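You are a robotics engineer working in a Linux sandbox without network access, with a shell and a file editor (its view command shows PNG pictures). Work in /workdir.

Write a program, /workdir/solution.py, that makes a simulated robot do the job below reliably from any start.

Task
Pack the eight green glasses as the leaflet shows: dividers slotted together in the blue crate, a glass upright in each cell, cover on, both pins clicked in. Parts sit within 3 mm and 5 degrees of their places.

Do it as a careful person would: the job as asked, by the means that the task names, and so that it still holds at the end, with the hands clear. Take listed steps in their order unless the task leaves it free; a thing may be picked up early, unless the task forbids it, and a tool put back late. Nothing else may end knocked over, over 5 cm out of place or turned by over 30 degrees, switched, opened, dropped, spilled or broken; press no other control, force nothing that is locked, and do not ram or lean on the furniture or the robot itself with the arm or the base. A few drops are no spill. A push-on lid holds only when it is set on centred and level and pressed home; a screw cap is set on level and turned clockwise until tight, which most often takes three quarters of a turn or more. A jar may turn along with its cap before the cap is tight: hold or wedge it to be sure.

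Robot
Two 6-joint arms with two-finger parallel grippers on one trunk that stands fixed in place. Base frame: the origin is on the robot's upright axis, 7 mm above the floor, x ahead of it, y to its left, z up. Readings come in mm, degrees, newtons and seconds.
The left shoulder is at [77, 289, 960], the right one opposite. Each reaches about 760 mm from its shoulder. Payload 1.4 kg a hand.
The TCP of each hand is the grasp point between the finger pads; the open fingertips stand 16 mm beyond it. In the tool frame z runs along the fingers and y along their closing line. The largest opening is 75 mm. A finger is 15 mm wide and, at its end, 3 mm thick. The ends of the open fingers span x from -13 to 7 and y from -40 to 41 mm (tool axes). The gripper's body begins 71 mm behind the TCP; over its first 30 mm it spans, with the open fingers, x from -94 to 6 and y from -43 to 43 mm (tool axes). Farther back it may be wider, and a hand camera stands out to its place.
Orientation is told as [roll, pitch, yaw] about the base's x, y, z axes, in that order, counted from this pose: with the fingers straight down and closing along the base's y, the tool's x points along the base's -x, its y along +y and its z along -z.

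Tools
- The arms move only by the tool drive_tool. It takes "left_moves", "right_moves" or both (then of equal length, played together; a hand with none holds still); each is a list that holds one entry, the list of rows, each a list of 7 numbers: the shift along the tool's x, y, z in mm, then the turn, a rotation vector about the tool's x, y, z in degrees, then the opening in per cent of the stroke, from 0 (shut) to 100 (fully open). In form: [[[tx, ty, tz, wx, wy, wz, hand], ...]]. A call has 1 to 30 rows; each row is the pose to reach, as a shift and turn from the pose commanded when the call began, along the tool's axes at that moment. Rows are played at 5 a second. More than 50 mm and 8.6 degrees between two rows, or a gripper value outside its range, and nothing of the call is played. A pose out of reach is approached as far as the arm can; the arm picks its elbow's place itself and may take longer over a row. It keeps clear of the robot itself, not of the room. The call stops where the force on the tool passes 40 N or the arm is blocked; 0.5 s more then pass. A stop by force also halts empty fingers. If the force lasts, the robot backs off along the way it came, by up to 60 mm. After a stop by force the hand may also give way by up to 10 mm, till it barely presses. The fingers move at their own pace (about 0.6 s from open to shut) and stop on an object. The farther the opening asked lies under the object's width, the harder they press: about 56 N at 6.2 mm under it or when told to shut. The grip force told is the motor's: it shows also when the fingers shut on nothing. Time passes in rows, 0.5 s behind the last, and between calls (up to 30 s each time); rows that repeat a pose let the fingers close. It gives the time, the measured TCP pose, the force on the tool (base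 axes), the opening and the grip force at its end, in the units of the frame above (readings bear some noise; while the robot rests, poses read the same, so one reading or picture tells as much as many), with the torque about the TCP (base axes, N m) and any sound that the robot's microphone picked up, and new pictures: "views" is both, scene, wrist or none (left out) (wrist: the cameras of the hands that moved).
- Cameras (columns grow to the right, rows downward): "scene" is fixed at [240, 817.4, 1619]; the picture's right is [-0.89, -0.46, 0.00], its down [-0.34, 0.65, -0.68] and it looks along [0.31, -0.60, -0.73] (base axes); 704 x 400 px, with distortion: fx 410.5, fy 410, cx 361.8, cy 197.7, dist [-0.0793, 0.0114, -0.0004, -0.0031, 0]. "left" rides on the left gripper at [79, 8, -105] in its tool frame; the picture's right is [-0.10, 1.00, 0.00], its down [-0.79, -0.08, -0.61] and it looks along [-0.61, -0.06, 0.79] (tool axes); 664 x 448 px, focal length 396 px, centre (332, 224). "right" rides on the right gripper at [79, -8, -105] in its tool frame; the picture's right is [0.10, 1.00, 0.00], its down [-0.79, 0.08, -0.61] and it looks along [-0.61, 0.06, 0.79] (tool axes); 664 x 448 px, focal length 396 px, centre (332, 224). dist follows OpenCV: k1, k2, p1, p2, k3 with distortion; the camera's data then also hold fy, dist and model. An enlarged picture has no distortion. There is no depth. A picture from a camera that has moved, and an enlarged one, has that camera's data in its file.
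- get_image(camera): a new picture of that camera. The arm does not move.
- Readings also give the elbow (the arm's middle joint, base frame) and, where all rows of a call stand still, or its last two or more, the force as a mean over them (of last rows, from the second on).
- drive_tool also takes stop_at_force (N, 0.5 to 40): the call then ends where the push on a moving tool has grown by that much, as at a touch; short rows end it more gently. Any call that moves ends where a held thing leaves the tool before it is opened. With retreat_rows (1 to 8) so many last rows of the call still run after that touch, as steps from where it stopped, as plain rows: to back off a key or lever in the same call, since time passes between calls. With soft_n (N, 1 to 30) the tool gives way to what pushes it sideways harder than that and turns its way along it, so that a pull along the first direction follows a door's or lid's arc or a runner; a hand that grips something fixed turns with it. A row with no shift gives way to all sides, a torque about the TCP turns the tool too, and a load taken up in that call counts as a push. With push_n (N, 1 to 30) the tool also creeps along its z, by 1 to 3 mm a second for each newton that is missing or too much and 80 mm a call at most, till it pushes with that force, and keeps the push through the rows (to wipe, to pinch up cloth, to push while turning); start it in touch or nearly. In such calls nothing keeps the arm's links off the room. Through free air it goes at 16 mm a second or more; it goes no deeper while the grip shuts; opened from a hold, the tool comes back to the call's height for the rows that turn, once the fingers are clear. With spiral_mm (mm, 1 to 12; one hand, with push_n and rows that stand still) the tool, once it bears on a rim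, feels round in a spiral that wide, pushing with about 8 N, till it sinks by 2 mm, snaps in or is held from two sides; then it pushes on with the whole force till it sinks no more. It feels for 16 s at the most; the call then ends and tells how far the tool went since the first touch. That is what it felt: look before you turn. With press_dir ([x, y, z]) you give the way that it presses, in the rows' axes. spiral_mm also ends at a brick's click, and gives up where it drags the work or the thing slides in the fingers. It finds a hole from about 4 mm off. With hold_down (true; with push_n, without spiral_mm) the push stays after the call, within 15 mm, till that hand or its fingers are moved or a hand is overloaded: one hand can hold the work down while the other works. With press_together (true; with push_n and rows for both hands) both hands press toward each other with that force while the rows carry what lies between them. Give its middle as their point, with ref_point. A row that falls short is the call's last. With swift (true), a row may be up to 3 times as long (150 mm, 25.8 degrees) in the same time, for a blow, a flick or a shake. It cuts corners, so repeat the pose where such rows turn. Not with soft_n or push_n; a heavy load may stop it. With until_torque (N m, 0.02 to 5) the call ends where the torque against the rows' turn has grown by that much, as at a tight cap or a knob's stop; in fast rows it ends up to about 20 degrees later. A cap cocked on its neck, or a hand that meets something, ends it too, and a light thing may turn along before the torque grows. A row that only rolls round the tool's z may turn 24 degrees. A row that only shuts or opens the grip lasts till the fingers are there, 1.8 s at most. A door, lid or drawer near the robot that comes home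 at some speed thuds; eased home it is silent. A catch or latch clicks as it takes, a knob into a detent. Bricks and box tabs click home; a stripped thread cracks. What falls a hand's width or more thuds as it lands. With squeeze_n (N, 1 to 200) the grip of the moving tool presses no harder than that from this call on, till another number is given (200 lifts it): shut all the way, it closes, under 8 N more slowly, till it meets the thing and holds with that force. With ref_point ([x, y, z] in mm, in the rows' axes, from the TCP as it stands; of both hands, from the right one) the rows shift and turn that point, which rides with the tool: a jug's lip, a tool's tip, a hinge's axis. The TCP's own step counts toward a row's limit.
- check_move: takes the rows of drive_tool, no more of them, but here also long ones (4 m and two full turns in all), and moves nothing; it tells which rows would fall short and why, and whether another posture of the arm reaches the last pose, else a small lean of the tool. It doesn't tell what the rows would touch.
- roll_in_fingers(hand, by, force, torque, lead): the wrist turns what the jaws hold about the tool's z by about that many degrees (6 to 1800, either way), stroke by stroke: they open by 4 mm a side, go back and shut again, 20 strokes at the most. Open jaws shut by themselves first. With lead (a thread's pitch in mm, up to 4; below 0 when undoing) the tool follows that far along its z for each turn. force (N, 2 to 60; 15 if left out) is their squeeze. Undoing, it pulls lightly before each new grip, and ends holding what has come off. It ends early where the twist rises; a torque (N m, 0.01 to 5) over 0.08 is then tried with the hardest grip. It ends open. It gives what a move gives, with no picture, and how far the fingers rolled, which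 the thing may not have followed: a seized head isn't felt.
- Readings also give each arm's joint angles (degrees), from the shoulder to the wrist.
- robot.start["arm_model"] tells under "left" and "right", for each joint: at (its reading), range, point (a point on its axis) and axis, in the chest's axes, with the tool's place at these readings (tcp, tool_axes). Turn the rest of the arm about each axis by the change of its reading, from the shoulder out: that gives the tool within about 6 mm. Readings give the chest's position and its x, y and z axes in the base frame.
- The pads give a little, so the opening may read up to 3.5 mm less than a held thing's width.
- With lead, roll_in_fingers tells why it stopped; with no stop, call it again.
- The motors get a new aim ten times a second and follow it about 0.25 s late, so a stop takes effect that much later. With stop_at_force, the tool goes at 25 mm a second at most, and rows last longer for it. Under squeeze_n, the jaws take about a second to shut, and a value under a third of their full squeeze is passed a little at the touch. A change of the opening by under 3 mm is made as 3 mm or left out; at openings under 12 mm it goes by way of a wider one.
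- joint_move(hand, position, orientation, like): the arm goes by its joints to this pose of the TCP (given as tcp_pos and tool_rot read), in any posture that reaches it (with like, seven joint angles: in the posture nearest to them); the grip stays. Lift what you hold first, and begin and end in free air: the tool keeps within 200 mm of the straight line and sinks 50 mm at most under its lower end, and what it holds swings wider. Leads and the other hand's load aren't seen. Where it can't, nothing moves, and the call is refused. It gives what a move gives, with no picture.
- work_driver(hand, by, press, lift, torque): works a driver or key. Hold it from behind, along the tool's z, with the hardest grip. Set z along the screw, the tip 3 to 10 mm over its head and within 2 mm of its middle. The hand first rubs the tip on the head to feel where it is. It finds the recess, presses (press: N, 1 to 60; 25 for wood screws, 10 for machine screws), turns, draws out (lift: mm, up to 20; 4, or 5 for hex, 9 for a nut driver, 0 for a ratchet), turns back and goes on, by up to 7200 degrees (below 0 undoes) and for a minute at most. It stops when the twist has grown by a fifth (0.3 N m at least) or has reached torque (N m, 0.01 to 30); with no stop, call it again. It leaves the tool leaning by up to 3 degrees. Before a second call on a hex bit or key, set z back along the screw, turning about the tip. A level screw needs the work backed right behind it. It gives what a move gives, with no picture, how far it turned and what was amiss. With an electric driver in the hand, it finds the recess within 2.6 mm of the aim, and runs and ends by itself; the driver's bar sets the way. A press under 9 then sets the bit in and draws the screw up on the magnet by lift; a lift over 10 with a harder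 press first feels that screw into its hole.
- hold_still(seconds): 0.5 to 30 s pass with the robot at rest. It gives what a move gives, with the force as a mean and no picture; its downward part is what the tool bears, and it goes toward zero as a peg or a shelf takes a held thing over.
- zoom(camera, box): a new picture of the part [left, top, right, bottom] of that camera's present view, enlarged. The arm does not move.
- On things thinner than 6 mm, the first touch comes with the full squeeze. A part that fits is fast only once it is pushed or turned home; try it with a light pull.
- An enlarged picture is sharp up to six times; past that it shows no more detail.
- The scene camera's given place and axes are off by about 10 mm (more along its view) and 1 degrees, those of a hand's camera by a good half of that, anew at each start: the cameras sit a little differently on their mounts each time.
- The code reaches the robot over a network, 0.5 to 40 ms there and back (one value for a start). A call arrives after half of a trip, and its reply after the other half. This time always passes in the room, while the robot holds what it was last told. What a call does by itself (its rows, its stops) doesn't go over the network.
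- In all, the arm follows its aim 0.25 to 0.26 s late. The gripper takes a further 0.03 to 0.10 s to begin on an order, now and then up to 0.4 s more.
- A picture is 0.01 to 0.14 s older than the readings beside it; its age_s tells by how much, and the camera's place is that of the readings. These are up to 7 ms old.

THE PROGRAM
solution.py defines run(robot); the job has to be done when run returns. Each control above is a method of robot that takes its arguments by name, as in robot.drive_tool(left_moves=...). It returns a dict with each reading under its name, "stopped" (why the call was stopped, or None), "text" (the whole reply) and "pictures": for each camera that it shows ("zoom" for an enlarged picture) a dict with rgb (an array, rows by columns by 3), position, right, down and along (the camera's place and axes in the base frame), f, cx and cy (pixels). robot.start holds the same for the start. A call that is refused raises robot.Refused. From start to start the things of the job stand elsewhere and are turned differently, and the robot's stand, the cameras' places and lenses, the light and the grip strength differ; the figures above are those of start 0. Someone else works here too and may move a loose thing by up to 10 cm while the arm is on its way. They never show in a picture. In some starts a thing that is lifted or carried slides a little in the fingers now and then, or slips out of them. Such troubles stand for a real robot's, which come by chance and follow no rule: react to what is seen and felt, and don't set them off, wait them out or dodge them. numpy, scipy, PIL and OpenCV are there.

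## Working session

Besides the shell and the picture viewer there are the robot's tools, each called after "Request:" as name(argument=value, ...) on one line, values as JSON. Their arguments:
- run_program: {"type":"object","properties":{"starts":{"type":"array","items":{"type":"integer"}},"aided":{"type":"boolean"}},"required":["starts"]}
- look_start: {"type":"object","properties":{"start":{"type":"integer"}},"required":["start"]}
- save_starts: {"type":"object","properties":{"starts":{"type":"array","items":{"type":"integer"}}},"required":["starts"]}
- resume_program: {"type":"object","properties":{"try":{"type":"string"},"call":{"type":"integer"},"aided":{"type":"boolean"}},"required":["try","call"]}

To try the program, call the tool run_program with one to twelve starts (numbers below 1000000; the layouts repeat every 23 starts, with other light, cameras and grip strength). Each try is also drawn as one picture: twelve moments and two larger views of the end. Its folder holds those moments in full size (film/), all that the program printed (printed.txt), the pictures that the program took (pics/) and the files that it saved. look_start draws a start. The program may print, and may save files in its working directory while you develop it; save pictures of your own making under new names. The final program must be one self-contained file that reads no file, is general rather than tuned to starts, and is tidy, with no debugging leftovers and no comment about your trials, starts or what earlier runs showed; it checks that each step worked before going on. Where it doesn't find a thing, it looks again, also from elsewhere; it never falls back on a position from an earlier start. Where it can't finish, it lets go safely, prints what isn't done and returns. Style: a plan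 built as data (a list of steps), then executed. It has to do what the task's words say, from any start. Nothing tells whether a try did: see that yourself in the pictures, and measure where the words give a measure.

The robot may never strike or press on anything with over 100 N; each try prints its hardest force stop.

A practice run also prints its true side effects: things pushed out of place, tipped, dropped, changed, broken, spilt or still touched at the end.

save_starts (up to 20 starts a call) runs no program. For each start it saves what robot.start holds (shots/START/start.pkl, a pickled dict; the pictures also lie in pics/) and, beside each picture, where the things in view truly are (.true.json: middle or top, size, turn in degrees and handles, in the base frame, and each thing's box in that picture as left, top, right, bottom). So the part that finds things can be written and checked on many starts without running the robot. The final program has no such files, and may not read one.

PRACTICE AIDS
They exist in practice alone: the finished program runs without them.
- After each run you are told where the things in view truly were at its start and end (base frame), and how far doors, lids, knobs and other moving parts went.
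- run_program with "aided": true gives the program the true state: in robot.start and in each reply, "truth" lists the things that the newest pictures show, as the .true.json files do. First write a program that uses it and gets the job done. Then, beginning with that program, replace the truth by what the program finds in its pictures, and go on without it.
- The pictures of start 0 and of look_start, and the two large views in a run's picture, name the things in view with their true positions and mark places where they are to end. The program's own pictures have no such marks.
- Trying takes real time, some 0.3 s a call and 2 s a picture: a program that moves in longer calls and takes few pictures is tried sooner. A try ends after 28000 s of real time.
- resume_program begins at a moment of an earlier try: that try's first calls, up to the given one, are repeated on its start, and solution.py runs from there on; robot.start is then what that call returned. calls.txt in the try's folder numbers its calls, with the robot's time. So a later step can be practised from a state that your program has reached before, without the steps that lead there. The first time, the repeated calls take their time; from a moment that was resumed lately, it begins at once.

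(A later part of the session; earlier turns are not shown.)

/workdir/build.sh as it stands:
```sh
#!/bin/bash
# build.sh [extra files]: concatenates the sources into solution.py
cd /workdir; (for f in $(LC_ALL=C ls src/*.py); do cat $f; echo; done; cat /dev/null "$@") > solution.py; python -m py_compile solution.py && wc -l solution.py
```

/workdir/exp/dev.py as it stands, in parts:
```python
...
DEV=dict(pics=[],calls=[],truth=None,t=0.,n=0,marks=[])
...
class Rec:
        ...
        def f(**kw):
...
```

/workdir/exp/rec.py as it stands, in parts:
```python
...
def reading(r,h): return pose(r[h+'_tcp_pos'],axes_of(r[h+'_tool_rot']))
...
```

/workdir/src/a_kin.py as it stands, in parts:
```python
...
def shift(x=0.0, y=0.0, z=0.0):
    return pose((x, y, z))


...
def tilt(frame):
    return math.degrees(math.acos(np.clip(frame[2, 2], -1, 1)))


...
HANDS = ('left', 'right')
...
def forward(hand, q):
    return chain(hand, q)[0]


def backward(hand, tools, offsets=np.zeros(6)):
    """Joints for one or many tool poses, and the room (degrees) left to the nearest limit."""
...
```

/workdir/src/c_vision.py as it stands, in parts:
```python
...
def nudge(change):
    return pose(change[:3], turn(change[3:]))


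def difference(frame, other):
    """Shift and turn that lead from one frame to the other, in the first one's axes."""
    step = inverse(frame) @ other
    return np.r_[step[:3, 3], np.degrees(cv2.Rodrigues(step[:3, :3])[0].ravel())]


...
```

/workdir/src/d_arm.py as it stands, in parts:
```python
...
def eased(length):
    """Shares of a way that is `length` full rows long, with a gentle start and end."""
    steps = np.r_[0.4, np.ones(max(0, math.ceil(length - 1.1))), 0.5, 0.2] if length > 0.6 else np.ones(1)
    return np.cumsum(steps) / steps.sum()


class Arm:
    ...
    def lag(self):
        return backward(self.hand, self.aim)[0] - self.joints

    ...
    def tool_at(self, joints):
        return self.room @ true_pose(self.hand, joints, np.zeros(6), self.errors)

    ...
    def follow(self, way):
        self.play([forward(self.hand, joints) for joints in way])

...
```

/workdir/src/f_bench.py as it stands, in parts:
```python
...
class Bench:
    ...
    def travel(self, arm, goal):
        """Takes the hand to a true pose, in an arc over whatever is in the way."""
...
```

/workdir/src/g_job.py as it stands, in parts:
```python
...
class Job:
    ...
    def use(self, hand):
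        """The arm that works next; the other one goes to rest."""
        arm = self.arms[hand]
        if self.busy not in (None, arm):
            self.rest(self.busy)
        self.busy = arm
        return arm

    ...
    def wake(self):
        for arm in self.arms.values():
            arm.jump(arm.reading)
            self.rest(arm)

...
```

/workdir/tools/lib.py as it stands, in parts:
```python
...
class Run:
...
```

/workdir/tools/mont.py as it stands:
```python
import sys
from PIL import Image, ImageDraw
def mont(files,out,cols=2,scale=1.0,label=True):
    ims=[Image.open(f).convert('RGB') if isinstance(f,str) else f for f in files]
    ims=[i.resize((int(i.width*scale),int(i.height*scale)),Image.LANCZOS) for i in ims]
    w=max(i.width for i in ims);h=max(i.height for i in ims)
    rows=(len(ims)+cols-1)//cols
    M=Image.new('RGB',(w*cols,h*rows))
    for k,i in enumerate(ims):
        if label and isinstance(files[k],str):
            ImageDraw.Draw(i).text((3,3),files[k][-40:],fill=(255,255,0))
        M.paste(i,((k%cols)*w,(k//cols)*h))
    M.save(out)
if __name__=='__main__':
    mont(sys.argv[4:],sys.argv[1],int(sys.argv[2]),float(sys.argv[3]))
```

View /workdir/view/a.png

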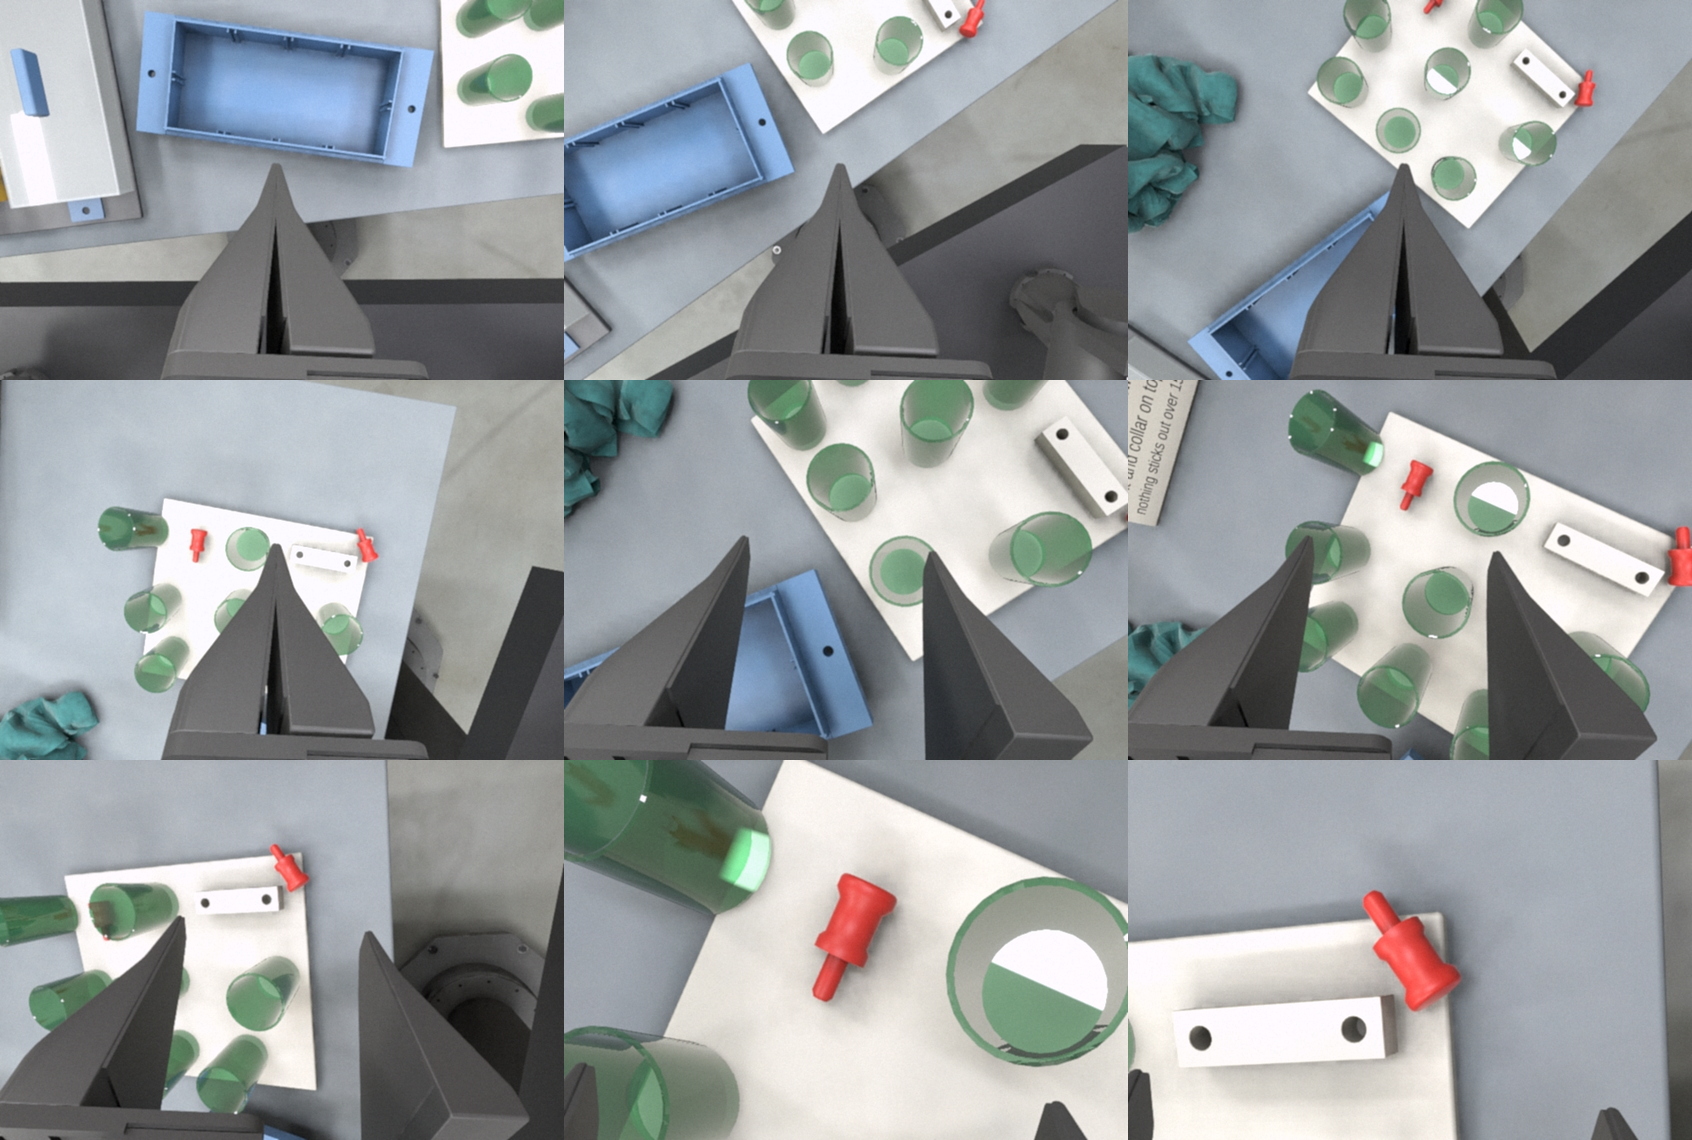

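```bash
cd /workdir && cat > exp/e9.py <<'E'
def experiment(R):
    J=Job(R); J.wake(); B=J.bench; rng=np.random.default_rng(1); L=DEV['lag']=[]
    FR=np.array([0.15,0.4,0.45,0.35,0.3,0.3])
    for h in HANDS:
        A=J.use(h); s=1 if h=='left' else -1
        def go(goal,pace,tag,hold=0):
            start=A.reading; step=difference(start,goal); q0=A.joints; a0=backward(h,A.aim)[0]
            way=np.array([backward(h,start@nudge(step*k))[0] for k in eased(np.linalg.norm(step[:3])/pace)])
            lead=np.clip((way-q0)/0.1,-1,1)*FR
            A.follow(list(way+lead)+[way[-1]+lead[-1]]*hold); L.append((h,tag,q0,a0,way[-1],backward(h,A.aim)[0],A.joints,A.reading[:3,3]-goal[:3,3],DEV['t']))
        for q in ([-s*35,45,100,48,0,s*40],[-s*30,55,85,18,0,0]):
            B.travel(A,A.tool_at(np.array(q,float)-[0,12,0,-12,0,0])); T=A.reading
            for k in range(4):
                go(shift(*rng.normal(0,8,2),40)@T,15,'up'); go(T,10,'down')
                for j in range(3): go(T,10,'settle%d'%j)
                go(shift(z=-12)@T,4 if k%2 else 8,'enter%d'%(k%2))
E
./build.sh exp/dev.py exp/e9.py; python - <<'E'
import sys; sys.path.insert(0,'/workdir/tools')
from lib import *
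for q in ([-35,33,100,60,0,40],[-30,43,85,30,0,0]): print(forward('left',q)[:3,3], tilt(forward('left',q)))
mont([f'shots/{s}/pics/000_scene.png' for s in (1,4,9,11,13,15,17,18,19)],'view/a.png',3,0.8)
E
```

```text
1219 solution.py
[319.5  152.82 831.64] 167.00000000000003
[475.06  60.36 810.23] 158.0
```

View /workdir/view/a.png

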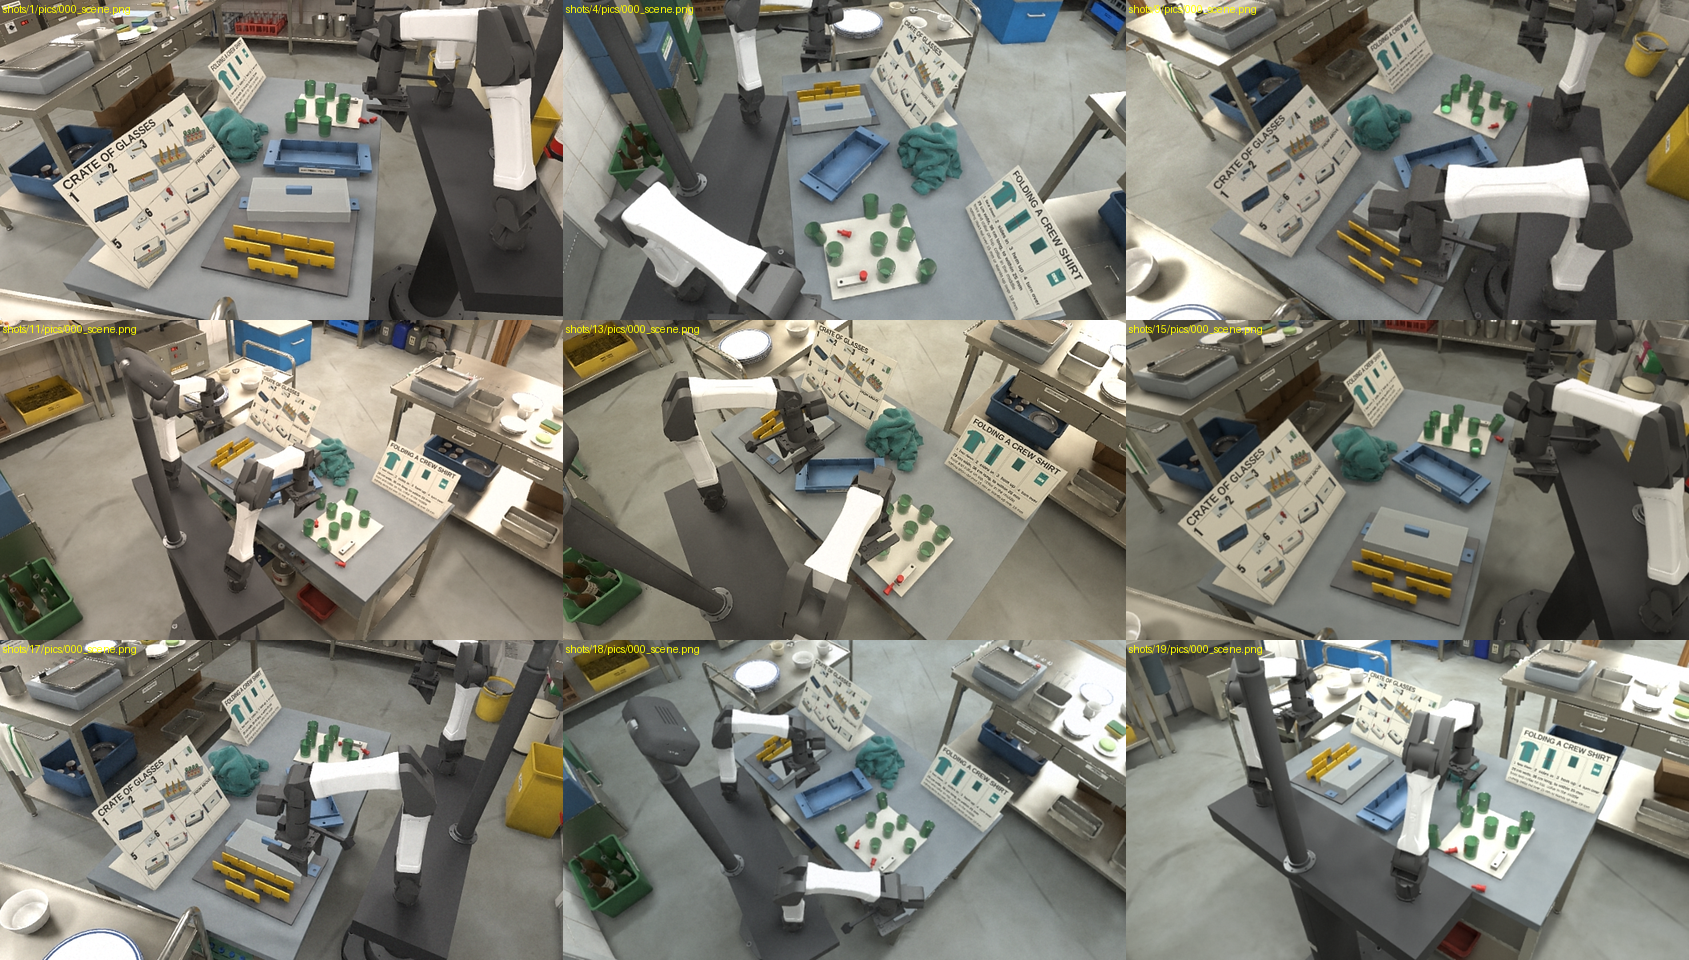

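```bash
cd /workdir && sed -i 's/B.travel(A,A.tool_at(np.array(q,float)-\[0,12,0,-12,0,0\]))/B.travel(A,shift(z=70)@A.tool_at(np.array(q,float)-[0,12,0,-12,0,0]))/' exp/e9.py && ./build.sh exp/dev.py exp/e9.py
```

```text
1219 solution.py
```

Request:
run_program(starts=[2,3,4,8])

```text
start 2: the program ran to its end; ended at 143 s after 105 calls; force stops 0; side effects: none; picture: runs/014_start2/film.png
truly, at the start (base frame, mm): blue glass crate middle [444.0, 17.0, 768.0], turned 1.0 degrees; long divider middle [444.0, 423.0, 773.0], turned 7.0 degrees; short divider middle [514.0, 473.0, 773.0], turned 7.0 degrees; short divider middle [365.0, 456.0, 773.0], turned 7.0 degrees; short divider middle [435.0, 507.0, 773.0], turned 7.0 degrees; green dessert glass middle [516.0, -111.0, 778.0], turned -133.0 degrees; green dessert glass middle [584.0, -268.0, 786.0], turned -84.0 degrees; green dessert glass middle [629.0, -361.0, 786.0], turned 2.0 degrees; green dessert glass middle [501.0, -216.0, 786.0], turned -134.0 degrees; green dessert glass middle [517.0, -316.0, 786.0], turned 140.0 degrees; green dessert glass middle [343.0, -309.0, 783.0], turned -1.0 degrees; green dessert glass middle [386.0, -186.0, 786.0], turned 122.0 degrees; green dessert glass middle [425.0, -285.0, 786.0], turned -84.0 degrees; clear crate cover middle [455.0, 328.0, 786.0], turned 7.0 degrees; red locking pin middle [521.0, -380.0, 763.0], turned 12.0 degrees; red locking pin middle [441.0, -391.0, 763.0], turned -132.0 degrees
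truly, at the end (base frame, mm): blue glass crate middle [444.0, 17.0, 768.0], turned 1.0 degrees; long divider middle [444.0, 423.0, 773.0], turned 7.0 degrees; short divider middle [514.0, 473.0, 773.0], turned 7.0 degrees; short divider middle [365.0, 456.0, 773.0], turned 7.0 degrees; short divider middle [435.0, 507.0, 773.0], turned 7.0 degrees; green dessert glass middle [516.0, -111.0, 778.0], turned -133.0 degrees; green dessert glass middle [584.0, -268.0, 786.0], turned -84.0 degrees; green dessert glass middle [629.0, -361.0, 786.0], turned 2.0 degrees; green dessert glass middle [501.0, -216.0, 786.0], turned -134.0 degrees; green dessert glass middle [517.0, -316.0, 786.0], turned 140.0 degrees; green dessert glass middle [343.0, -309.0, 783.0], turned -1.0 degrees; green dessert glass middle [386.0, -186.0, 786.0], turned 122.0 degrees; green dessert glass middle [425.0, -285.0, 786.0], turned -84.0 degrees; clear crate cover middle [455.0, 328.0, 786.0], turned 7.0 degrees; red locking pin middle [521.0, -380.0, 763.0], turned 12.0 degrees; red locking pin middle [441.0, -391.0, 763.0], turned -132.0 degrees

start 3: the program ran to its end; ended at 143 s after 105 calls; force stops 0; side effects: none; picture: runs/014_start3/film.png
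truly, at the start (base frame, mm): blue glass crate middle [387.0, 21.0, 766.0], turned 82.0 degrees; long divider middle [383.0, 391.0, 771.0], turned 7.0 degrees; short divider middle [453.0, 442.0, 771.0], turned 7.0 degrees; short divider middle [304.0, 425.0, 771.0], turned 7.0 degrees; short divider middle [374.0, 475.0, 771.0], turned 7.0 degrees; green dessert glass middle [551.0, -202.0, 784.0], turned -85.0 degrees; green dessert glass middle [576.0, -270.0, 784.0], turned 175.0 degrees; green dessert glass middle [619.0, -353.0, 780.0], turned -62.0 degrees; green dessert glass middle [471.0, -209.0, 784.0], turned -85.0 degrees; green dessert glass middle [477.0, -288.0, 784.0], turned -85.0 degrees; green dessert glass middle [484.0, -368.0, 784.0], turned -85.0 degrees; green dessert glass middle [391.0, -215.0, 784.0], turned -85.0 degrees; green dessert glass middle [358.0, -302.0, 784.0], turned -29.0 degrees; clear crate cover middle [394.0, 296.0, 783.0], turned 7.0 degrees; red locking pin middle [550.0, -349.0, 760.0], turned 12.0 degrees; red locking pin middle [348.0, -406.0, 760.0], turned -136.0 degrees
truly, at the end (base frame, mm): blue glass crate middle [387.0, 21.0, 766.0], turned 82.0 degrees; long divider middle [383.0, 391.0, 771.0], turned 7.0 degrees; short divider middle [453.0, 442.0, 771.0], turned 7.0 degrees; short divider middle [304.0, 425.0, 771.0], turned 7.0 degrees; short divider middle [374.0, 475.0, 771.0], turned 7.0 degrees; green dessert glass middle [551.0, -202.0, 784.0], turned -85.0 degrees; green dessert glass middle [576.0, -270.0, 784.0], turned 175.0 degrees; green dessert glass middle [619.0, -353.0, 780.0], turned -62.0 degrees; green dessert glass middle [471.0, -209.0, 784.0], turned -85.0 degrees; green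 dessert glass middle [477.0, -288.0, 784.0], turned -85.0 degrees; green dessert glass middle [484.0, -368.0, 784.0], turned -85.0 degrees; green dessert glass middle [391.0, -215.0, 784.0], turned -85.0 degrees; green dessert glass middle [358.0, -302.0, 784.0], turned -29.0 degrees; clear crate cover middle [394.0, 296.0, 783.0], turned 7.0 degrees; red locking pin middle [550.0, -349.0, 760.0], turned 12.0 degrees; red locking pin middle [348.0, -406.0, 760.0], turned -136.0 degrees

start 4: the program ran to its end; ended at 141 s after 105 calls; force stops 0; side effects: none; picture: runs/014_start4/film.png
truly, at the start (base frame, mm): blue glass crate middle [397.0, 205.0, 762.0], turned 55.0 degrees; long divider middle [308.0, 545.0, 767.0], turned 14.0 degrees; short divider middle [370.0, 605.0, 767.0], turned 14.0 degrees; short divider middle [225.0, 568.0, 767.0], turned 14.0 degrees; short divider middle [287.0, 627.0, 767.0], turned 14.0 degrees; green dessert glass middle [562.0, -17.0, 780.0], turned -76.0 degrees; green dessert glass middle [582.0, -95.0, 780.0], turned -76.0 degrees; green dessert glass middle [632.0, -188.0, 780.0], turned 104.0 degrees; green dessert glass middle [482.0, 15.0, 777.0], turned -3.0 degrees; green dessert glass middle [504.0, -115.0, 780.0], turned -76.0 degrees; green dessert glass middle [524.0, -192.0, 780.0], turned -76.0 degrees; green dessert glass middle [327.0, -90.0, 776.0], turned -179.0 degrees; green dessert glass middle [385.0, -152.0, 780.0], turned -79.0 degrees; clear crate cover middle [332.0, 452.0, 779.0], turned 14.0 degrees; red locking pin middle [466.0, -207.0, 769.0], turned -76.0 degrees; red locking pin middle [405.0, -69.0, 756.0], turned 91.0 degrees
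truly, at the end (base frame, mm): blue glass crate middle [397.0, 205.0, 762.0], turned 55.0 degrees; long divider middle [308.0, 545.0, 767.0], turned 14.0 degrees; short divider middle [370.0, 605.0, 767.0], turned 14.0 degrees; short divider middle [225.0, 568.0, 767.0], turned 14.0 degrees; short divider middle [287.0, 627.0, 767.0], turned 14.0 degrees; green dessert glass middle [562.0, -17.0, 780.0], turned -76.0 degrees; green dessert glass middle [582.0, -95.0, 780.0], turned -76.0 degrees; green dessert glass middle [632.0, -188.0, 780.0], turned 104.0 degrees; green dessert glass middle [482.0, 15.0, 777.0], turned -3.0 degrees; green dessert glass middle [504.0, -115.0, 780.0], turned -76.0 degrees; green dessert glass middle [524.0, -192.0, 780.0], turned -76.0 degrees; green dessert glass middle [327.0, -90.0, 776.0], turned -179.0 degrees; green dessert glass middle [385.0, -152.0, 780.0], turned -79.0 degrees; clear crate cover middle [332.0, 452.0, 779.0], turned 14.0 degrees; red locking pin middle [466.0, -207.0, 769.0], turned -76.0 degrees; red locking pin middle [405.0, -69.0, 756.0], turned 91.0 degrees

start 8: the program ran to its end; ended at 141 s after 105 calls; force stops 0; side effects: none; picture: runs/014_start8/film.png
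truly, at the start (base frame, mm): blue glass crate middle [398.0, 163.0, 763.0], turned 7.0 degrees; long divider middle [318.0, 538.0, 768.0], turned 11.0 degrees; short divider middle [383.0, 594.0, 768.0], turned 11.0 degrees; short divider middle [236.0, 565.0, 768.0], turned 11.0 degrees; short divider middle [302.0, 621.0, 768.0], turned 11.0 degrees; green dessert glass middle [554.0, -34.0, 782.0], turned -75.0 degrees; green dessert glass middle [574.0, -111.0, 782.0], turned -75.0 degrees; green dessert glass middle [563.0, -222.0, 782.0], turned 131.0 degrees; green dessert glass middle [476.0, -54.0, 782.0], turned -75.0 degrees; green dessert glass middle [497.0, -131.0, 782.0], turned -75.0 degrees; green dessert glass middle [427.0, -146.0, 782.0], turned -39.0 degrees; green dessert glass middle [399.0, -74.0, 782.0], turned -75.0 degrees; green dessert glass middle [333.0, -150.0, 779.0], turned -106.0 degrees; clear crate cover middle [337.0, 444.0, 781.0], turned 11.0 degrees; red locking pin middle [496.0, -237.0, 758.0], turned -58.0 degrees; red locking pin middle [323.0, -80.0, 756.0], turned -140.0 degrees
truly, at the end (base frame, mm): blue glass crate middle [398.0, 163.0, 763.0], turned 7.0 degrees; long divider middle [318.0, 538.0, 768.0], turned 11.0 degrees; short divider middle [383.0, 594.0, 768.0], turned 11.0 degrees; short divider middle [236.0, 565.0, 768.0], turned 11.0 degrees; short divider middle [302.0, 621.0, 768.0], turned 11.0 degrees; green dessert glass middle [554.0, -34.0, 782.0], turned -75.0 degrees; green dessert glass middle [574.0, -111.0, 782.0], turned -75.0 degrees; green dessert glass middle [563.0, -222.0, 782.0], turned 131.0 degrees; green dessert glass middle [476.0, -54.0, 782.0], turned -75.0 degrees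; green dessert glass middle [497.0, -131.0, 782.0], turned -75.0 degrees; green dessert glass middle [427.0, -146.0, 782.0], turned -39.0 degrees; green dessert glass middle [399.0, -74.0, 782.0], turned -75.0 degrees; green dessert glass middle [333.0, -150.0, 779.0], turned -106.0 degrees; clear crate cover middle [337.0, 444.0, 781.0], turned 11.0 degrees; red locking pin middle [496.0, -237.0, 758.0], turned -58.0 degrees; red locking pin middle [323.0, -80.0, 756.0], turned -140.0 degrees
```

```bash
cd /workdir && python - <<'E'
import sys; sys.path.insert(0,'/workdir/tools')
from lib import *
allL=[]
for s in (2,3,4,8):
    L=Run(str(s)).D['lag']; allL+=L
    for h in HANDS:
        M=[l for l in L if l[0]==h]
        out=''
        for j in range(4):
            dq=np.array([l[6][j]-l[2][j] for l in M]); lag=np.array([l[5][j]-l[6][j] for l in M])
            out+=' J%d +%.2f(%.2f) -%.2f(%.2f)'%(j+1,lag[dq>.3].mean(),lag[dq>.3].std(),-lag[dq<-.3].mean(),lag[dq<-.3].std())
        print(s,h,out)
for tag in ('up','down','settle0','settle1','settle2','enter0','enter1'):
    E=np.array([l[7] for l in allL if l[1]==tag]); print(tag,E.mean(0),np.sqrt((E**2).mean(0)))
for l in Run('3').D['lag'][24:42]: print(l[1][:7].ljust(7),'want',(l[4]-l[2])[:5],'cmd',(l[5]-l[3])[:5],'did',(l[6]-l[2])[:5],'lag',(l[5]-l[6])[:5],l[7],l[8])
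E
```

```text
2 left  J1 +0.19(0.07) -0.12(0.05) J2 +0.29(0.15) -0.41(0.15) J3 +0.24(0.28) -0.33(0.20) J4 +0.18(0.14) -0.18(0.24)
2 right  J1 +0.05(0.12) -0.14(0.05) J2 +0.23(0.11) -0.52(0.10) J3 +0.34(0.22) -0.19(0.21) J4 +0.06(0.19) -0.30(0.25)
3 left  J1 +0.18(0.11) -0.11(0.05) J2 +0.29(0.08) -0.36(0.26) J3 +0.25(0.25) -0.32(0.25) J4 +0.18(0.27) -0.20(0.26)
3 right  J1 +0.11(0.08) -0.13(0.03) J2 +0.28(0.15) -0.39(0.20) J3 +0.23(0.24) -0.14(0.26) J4 +0.07(0.17) -0.24(0.22)
4 left  J1 +0.14(0.15) -0.08(0.08) J2 +0.36(0.19) -0.37(0.14) J3 +0.01(0.24) -0.36(0.13) J4 +0.21(0.15) -0.14(0.19)
4 right  J1 +0.03(0.13) -0.13(0.05) J2 +0.35(0.16) -0.35(0.09) J3 +0.24(0.26) -0.24(0.22) J4 +0.11(0.23) -0.26(0.22)
8 left  J1 +0.16(0.08) -0.18(0.06) J2 +0.35(0.11) -0.45(0.22) J3 +0.24(0.17) -0.18(0.22) J4 +0.02(0.20) -0.25(0.17)
8 right  J1 +0.13(0.03) -0.03(0.03) J2 +0.43(0.17) -0.38(0.14) J3 +0.06(0.20) -0.29(0.23) J4 +0.11(0.22) -0.12(0.19)
up [-0.12 -0.12  0.28] [0.69 0.53 1.09]
down [-0.62  0.13 -0.89] [0.92 0.67 1.34]
settle0 [-0.17  0.07 -0.14] [0.78 0.78 1.09]
settle1 [ 0.1   0.05 -0.13] [0.92 0.66 1.07]
settle2 [-0.27 -0.01 -0.23] [0.93 0.76 0.99]
enter0 [-0.93  0.08 -1.3 ] [1.03 0.59 1.48]
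enter1 [-0.92 -0.03 -1.64] [1.02 0.74 1.76]
up      want [ 0.44 -0.83 -7.8   8.63  0.16] cmd [ 0.35 -1.42 -8.27  9.49  0.39] did [ 0.33 -1.03 -7.39  8.32  0.09] lag [ 0.26 -0.2  -0.86  0.66  0.38] [-0.72 -0.55 -0.3 ] 45.8
down    want [-0.33  1.03  7.39 -8.32 -0.09] cmd [-0.74  1.63  8.7  -9.33 -0.72] did [-0.36  1.01  7.89 -8.6  -0.24] lag [-0.12  0.42 -0.05 -0.07 -0.11] [-1.1  0.7 -2.2] 47.8
settle0 want [ 0.03  0.02 -0.5   0.28  0.15] cmd [ 0.2  -0.34 -0.9   0.7   0.56] did [ 0.11 -0.02 -0.14  0.17  0.21] lag [-0.02  0.1  -0.8   0.46  0.24] [-0.8  1.1 -1.4] 48.5
settle1 want [-0.07  0.04 -0.35  0.11 -0.06] cmd [-0.16  0.1   0.   -0.   -0.49] did [-0.11  0.01 -0.47  0.26 -0.19] lag [-0.07  0.19 -0.33  0.21 -0.06] [-0.1 -0.2  0.7] 49.2
settle2 want [ 0.04  0.03  0.12 -0.14  0.13] cmd [ 0.17 -0.05  0.9  -0.7   0.49] did [ 0.06  0.01  0.54 -0.55  0.17] lag [0.04 0.13 0.03 0.06 0.26] [-0.3  0.3 -1.7] 49.9
enter0  want [-0.02  0.63  1.35 -1.98 -0.04] cmd [-0.09  0.9   1.78 -2.39 -0.43] did [-0.08  0.75  1.18 -1.63 -0.24] lag [ 0.03  0.27  0.62 -0.7   0.06] [-0.7  0.3 -0.4] 51.2
up      want [ 0.55 -2.44 -7.99 10.12  0.38] cmd [ 0.67 -3.11 -9.06 11.17  0.61] did [ 0.59 -2.46 -7.85 10.11  0.43] lag [ 0.11 -0.37 -0.59  0.36  0.25] [-0.33  0.53 -0.5 ] 53.0
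down    want [-0.53  1.73  6.24 -8.07 -0.23] cmd [-0.79  2.5   7.28 -8.79 -0.78] did [-0.58  1.78  6.4  -8.08 -0.29] lag [-0.1   0.35  0.29 -0.34 -0.24] [-0.9  0.1 -1.2] 54.7
settle0 want [ 0.05 -0.05 -0.16  0.01  0.06] cmd [ 0.23 -0.6  -0.9   0.37  0.47] did [-0.   -0.09 -0.58  0.37  0.15] lag [ 0.13 -0.16 -0.02 -0.34  0.08] [ 0.3 -0.8  2.2] 55.5
settle1 want [ 0.05  0.04  0.43 -0.36 -0.09] cmd [ 0.    0.35  0.9  -0.37 -0.45] did [ 0.12  0.08  0.45 -0.43 -0.14] lag [ 0.01  0.11  0.43 -0.28 -0.23] [ 0.4  0.5 -0.4] 56.2
settle2 want [-0.07 -0.04 -0.02  0.07  0.05] cmd [-0.19 -0.32 -0.56  0.58  0.42] did [-0.02 -0.07  0.1   0.17  0.1 ] lag [-0.15 -0.14 -0.23  0.12  0.09] [-0.7  0.8 -0.5] 56.9
enter1  want [-0.05  0.63  1.66 -2.49 -0.05] cmd [ 0.04  1.17  2.34 -2.97 -0.3 ] did [-0.08  0.82  1.78 -2.6  -0.18] lag [-0.04  0.21  0.33 -0.25 -0.03] [-0.5  0.1 -2. ] 58.5
up      want [-0.48 -3.12 -7.28 10.2  -0.07] cmd [-0.6  -3.73 -8.06 10.79 -0.24] did [-0.46 -2.72 -7.61 10.34  0.03] lag [-0.17 -0.8  -0.11  0.21 -0.3 ] [ 0.39 -0.6  -1.5 ] 60.2
down    want [ 0.5   1.93  5.72 -7.84  0.09] cmd [ 0.82  3.12  6.28 -8.41  0.68] did [ 0.38  2.12  5.52 -7.64  0.08] lag [ 0.27  0.2   0.65 -0.55  0.29] [-0.6 -0.8 -0.7] 61.9
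settle0 want [ 0.12 -0.2   0.2  -0.2   0.01] cmd [ 0.   -0.8   0.   -0.   -0.25] did [ 0.2  -0.13  0.48 -0.55  0.  ] lag [ 0.07 -0.47  0.17 -0.    0.03] [ 0.3  0.6 -1.7] 62.6
settle1 want [-0.08 -0.07 -0.28  0.35  0.01] cmd [-0.27  0.12 -0.9   0.7  -0.  ] did [-0.17  0.08 -0.36  0.48 -0.13] lag [-0.03 -0.43 -0.37  0.22  0.16] [-0.5 -0.2 -0.9] 63.4
settle2 want [ 0.09 -0.15  0.08 -0.13  0.13] cmd [ 0.25 -0.12  0.83 -0.7   0.28] did [ 0.11 -0.29  0.5  -0.5   0.14] lag [ 0.12 -0.26 -0.03  0.02  0.29] [-0.2  0.3 -0.7] 64.1
enter0  want [-0.02  0.75  1.37 -2.01 -0.01] cmd [-0.17  1.41  1.85 -2.39 -0.32] did [-0.23  0.73  1.47 -2.   -0.15] lag [ 0.18  0.42  0.34 -0.36  0.12] [-1.2 -0.9 -0.4] 65.4
```

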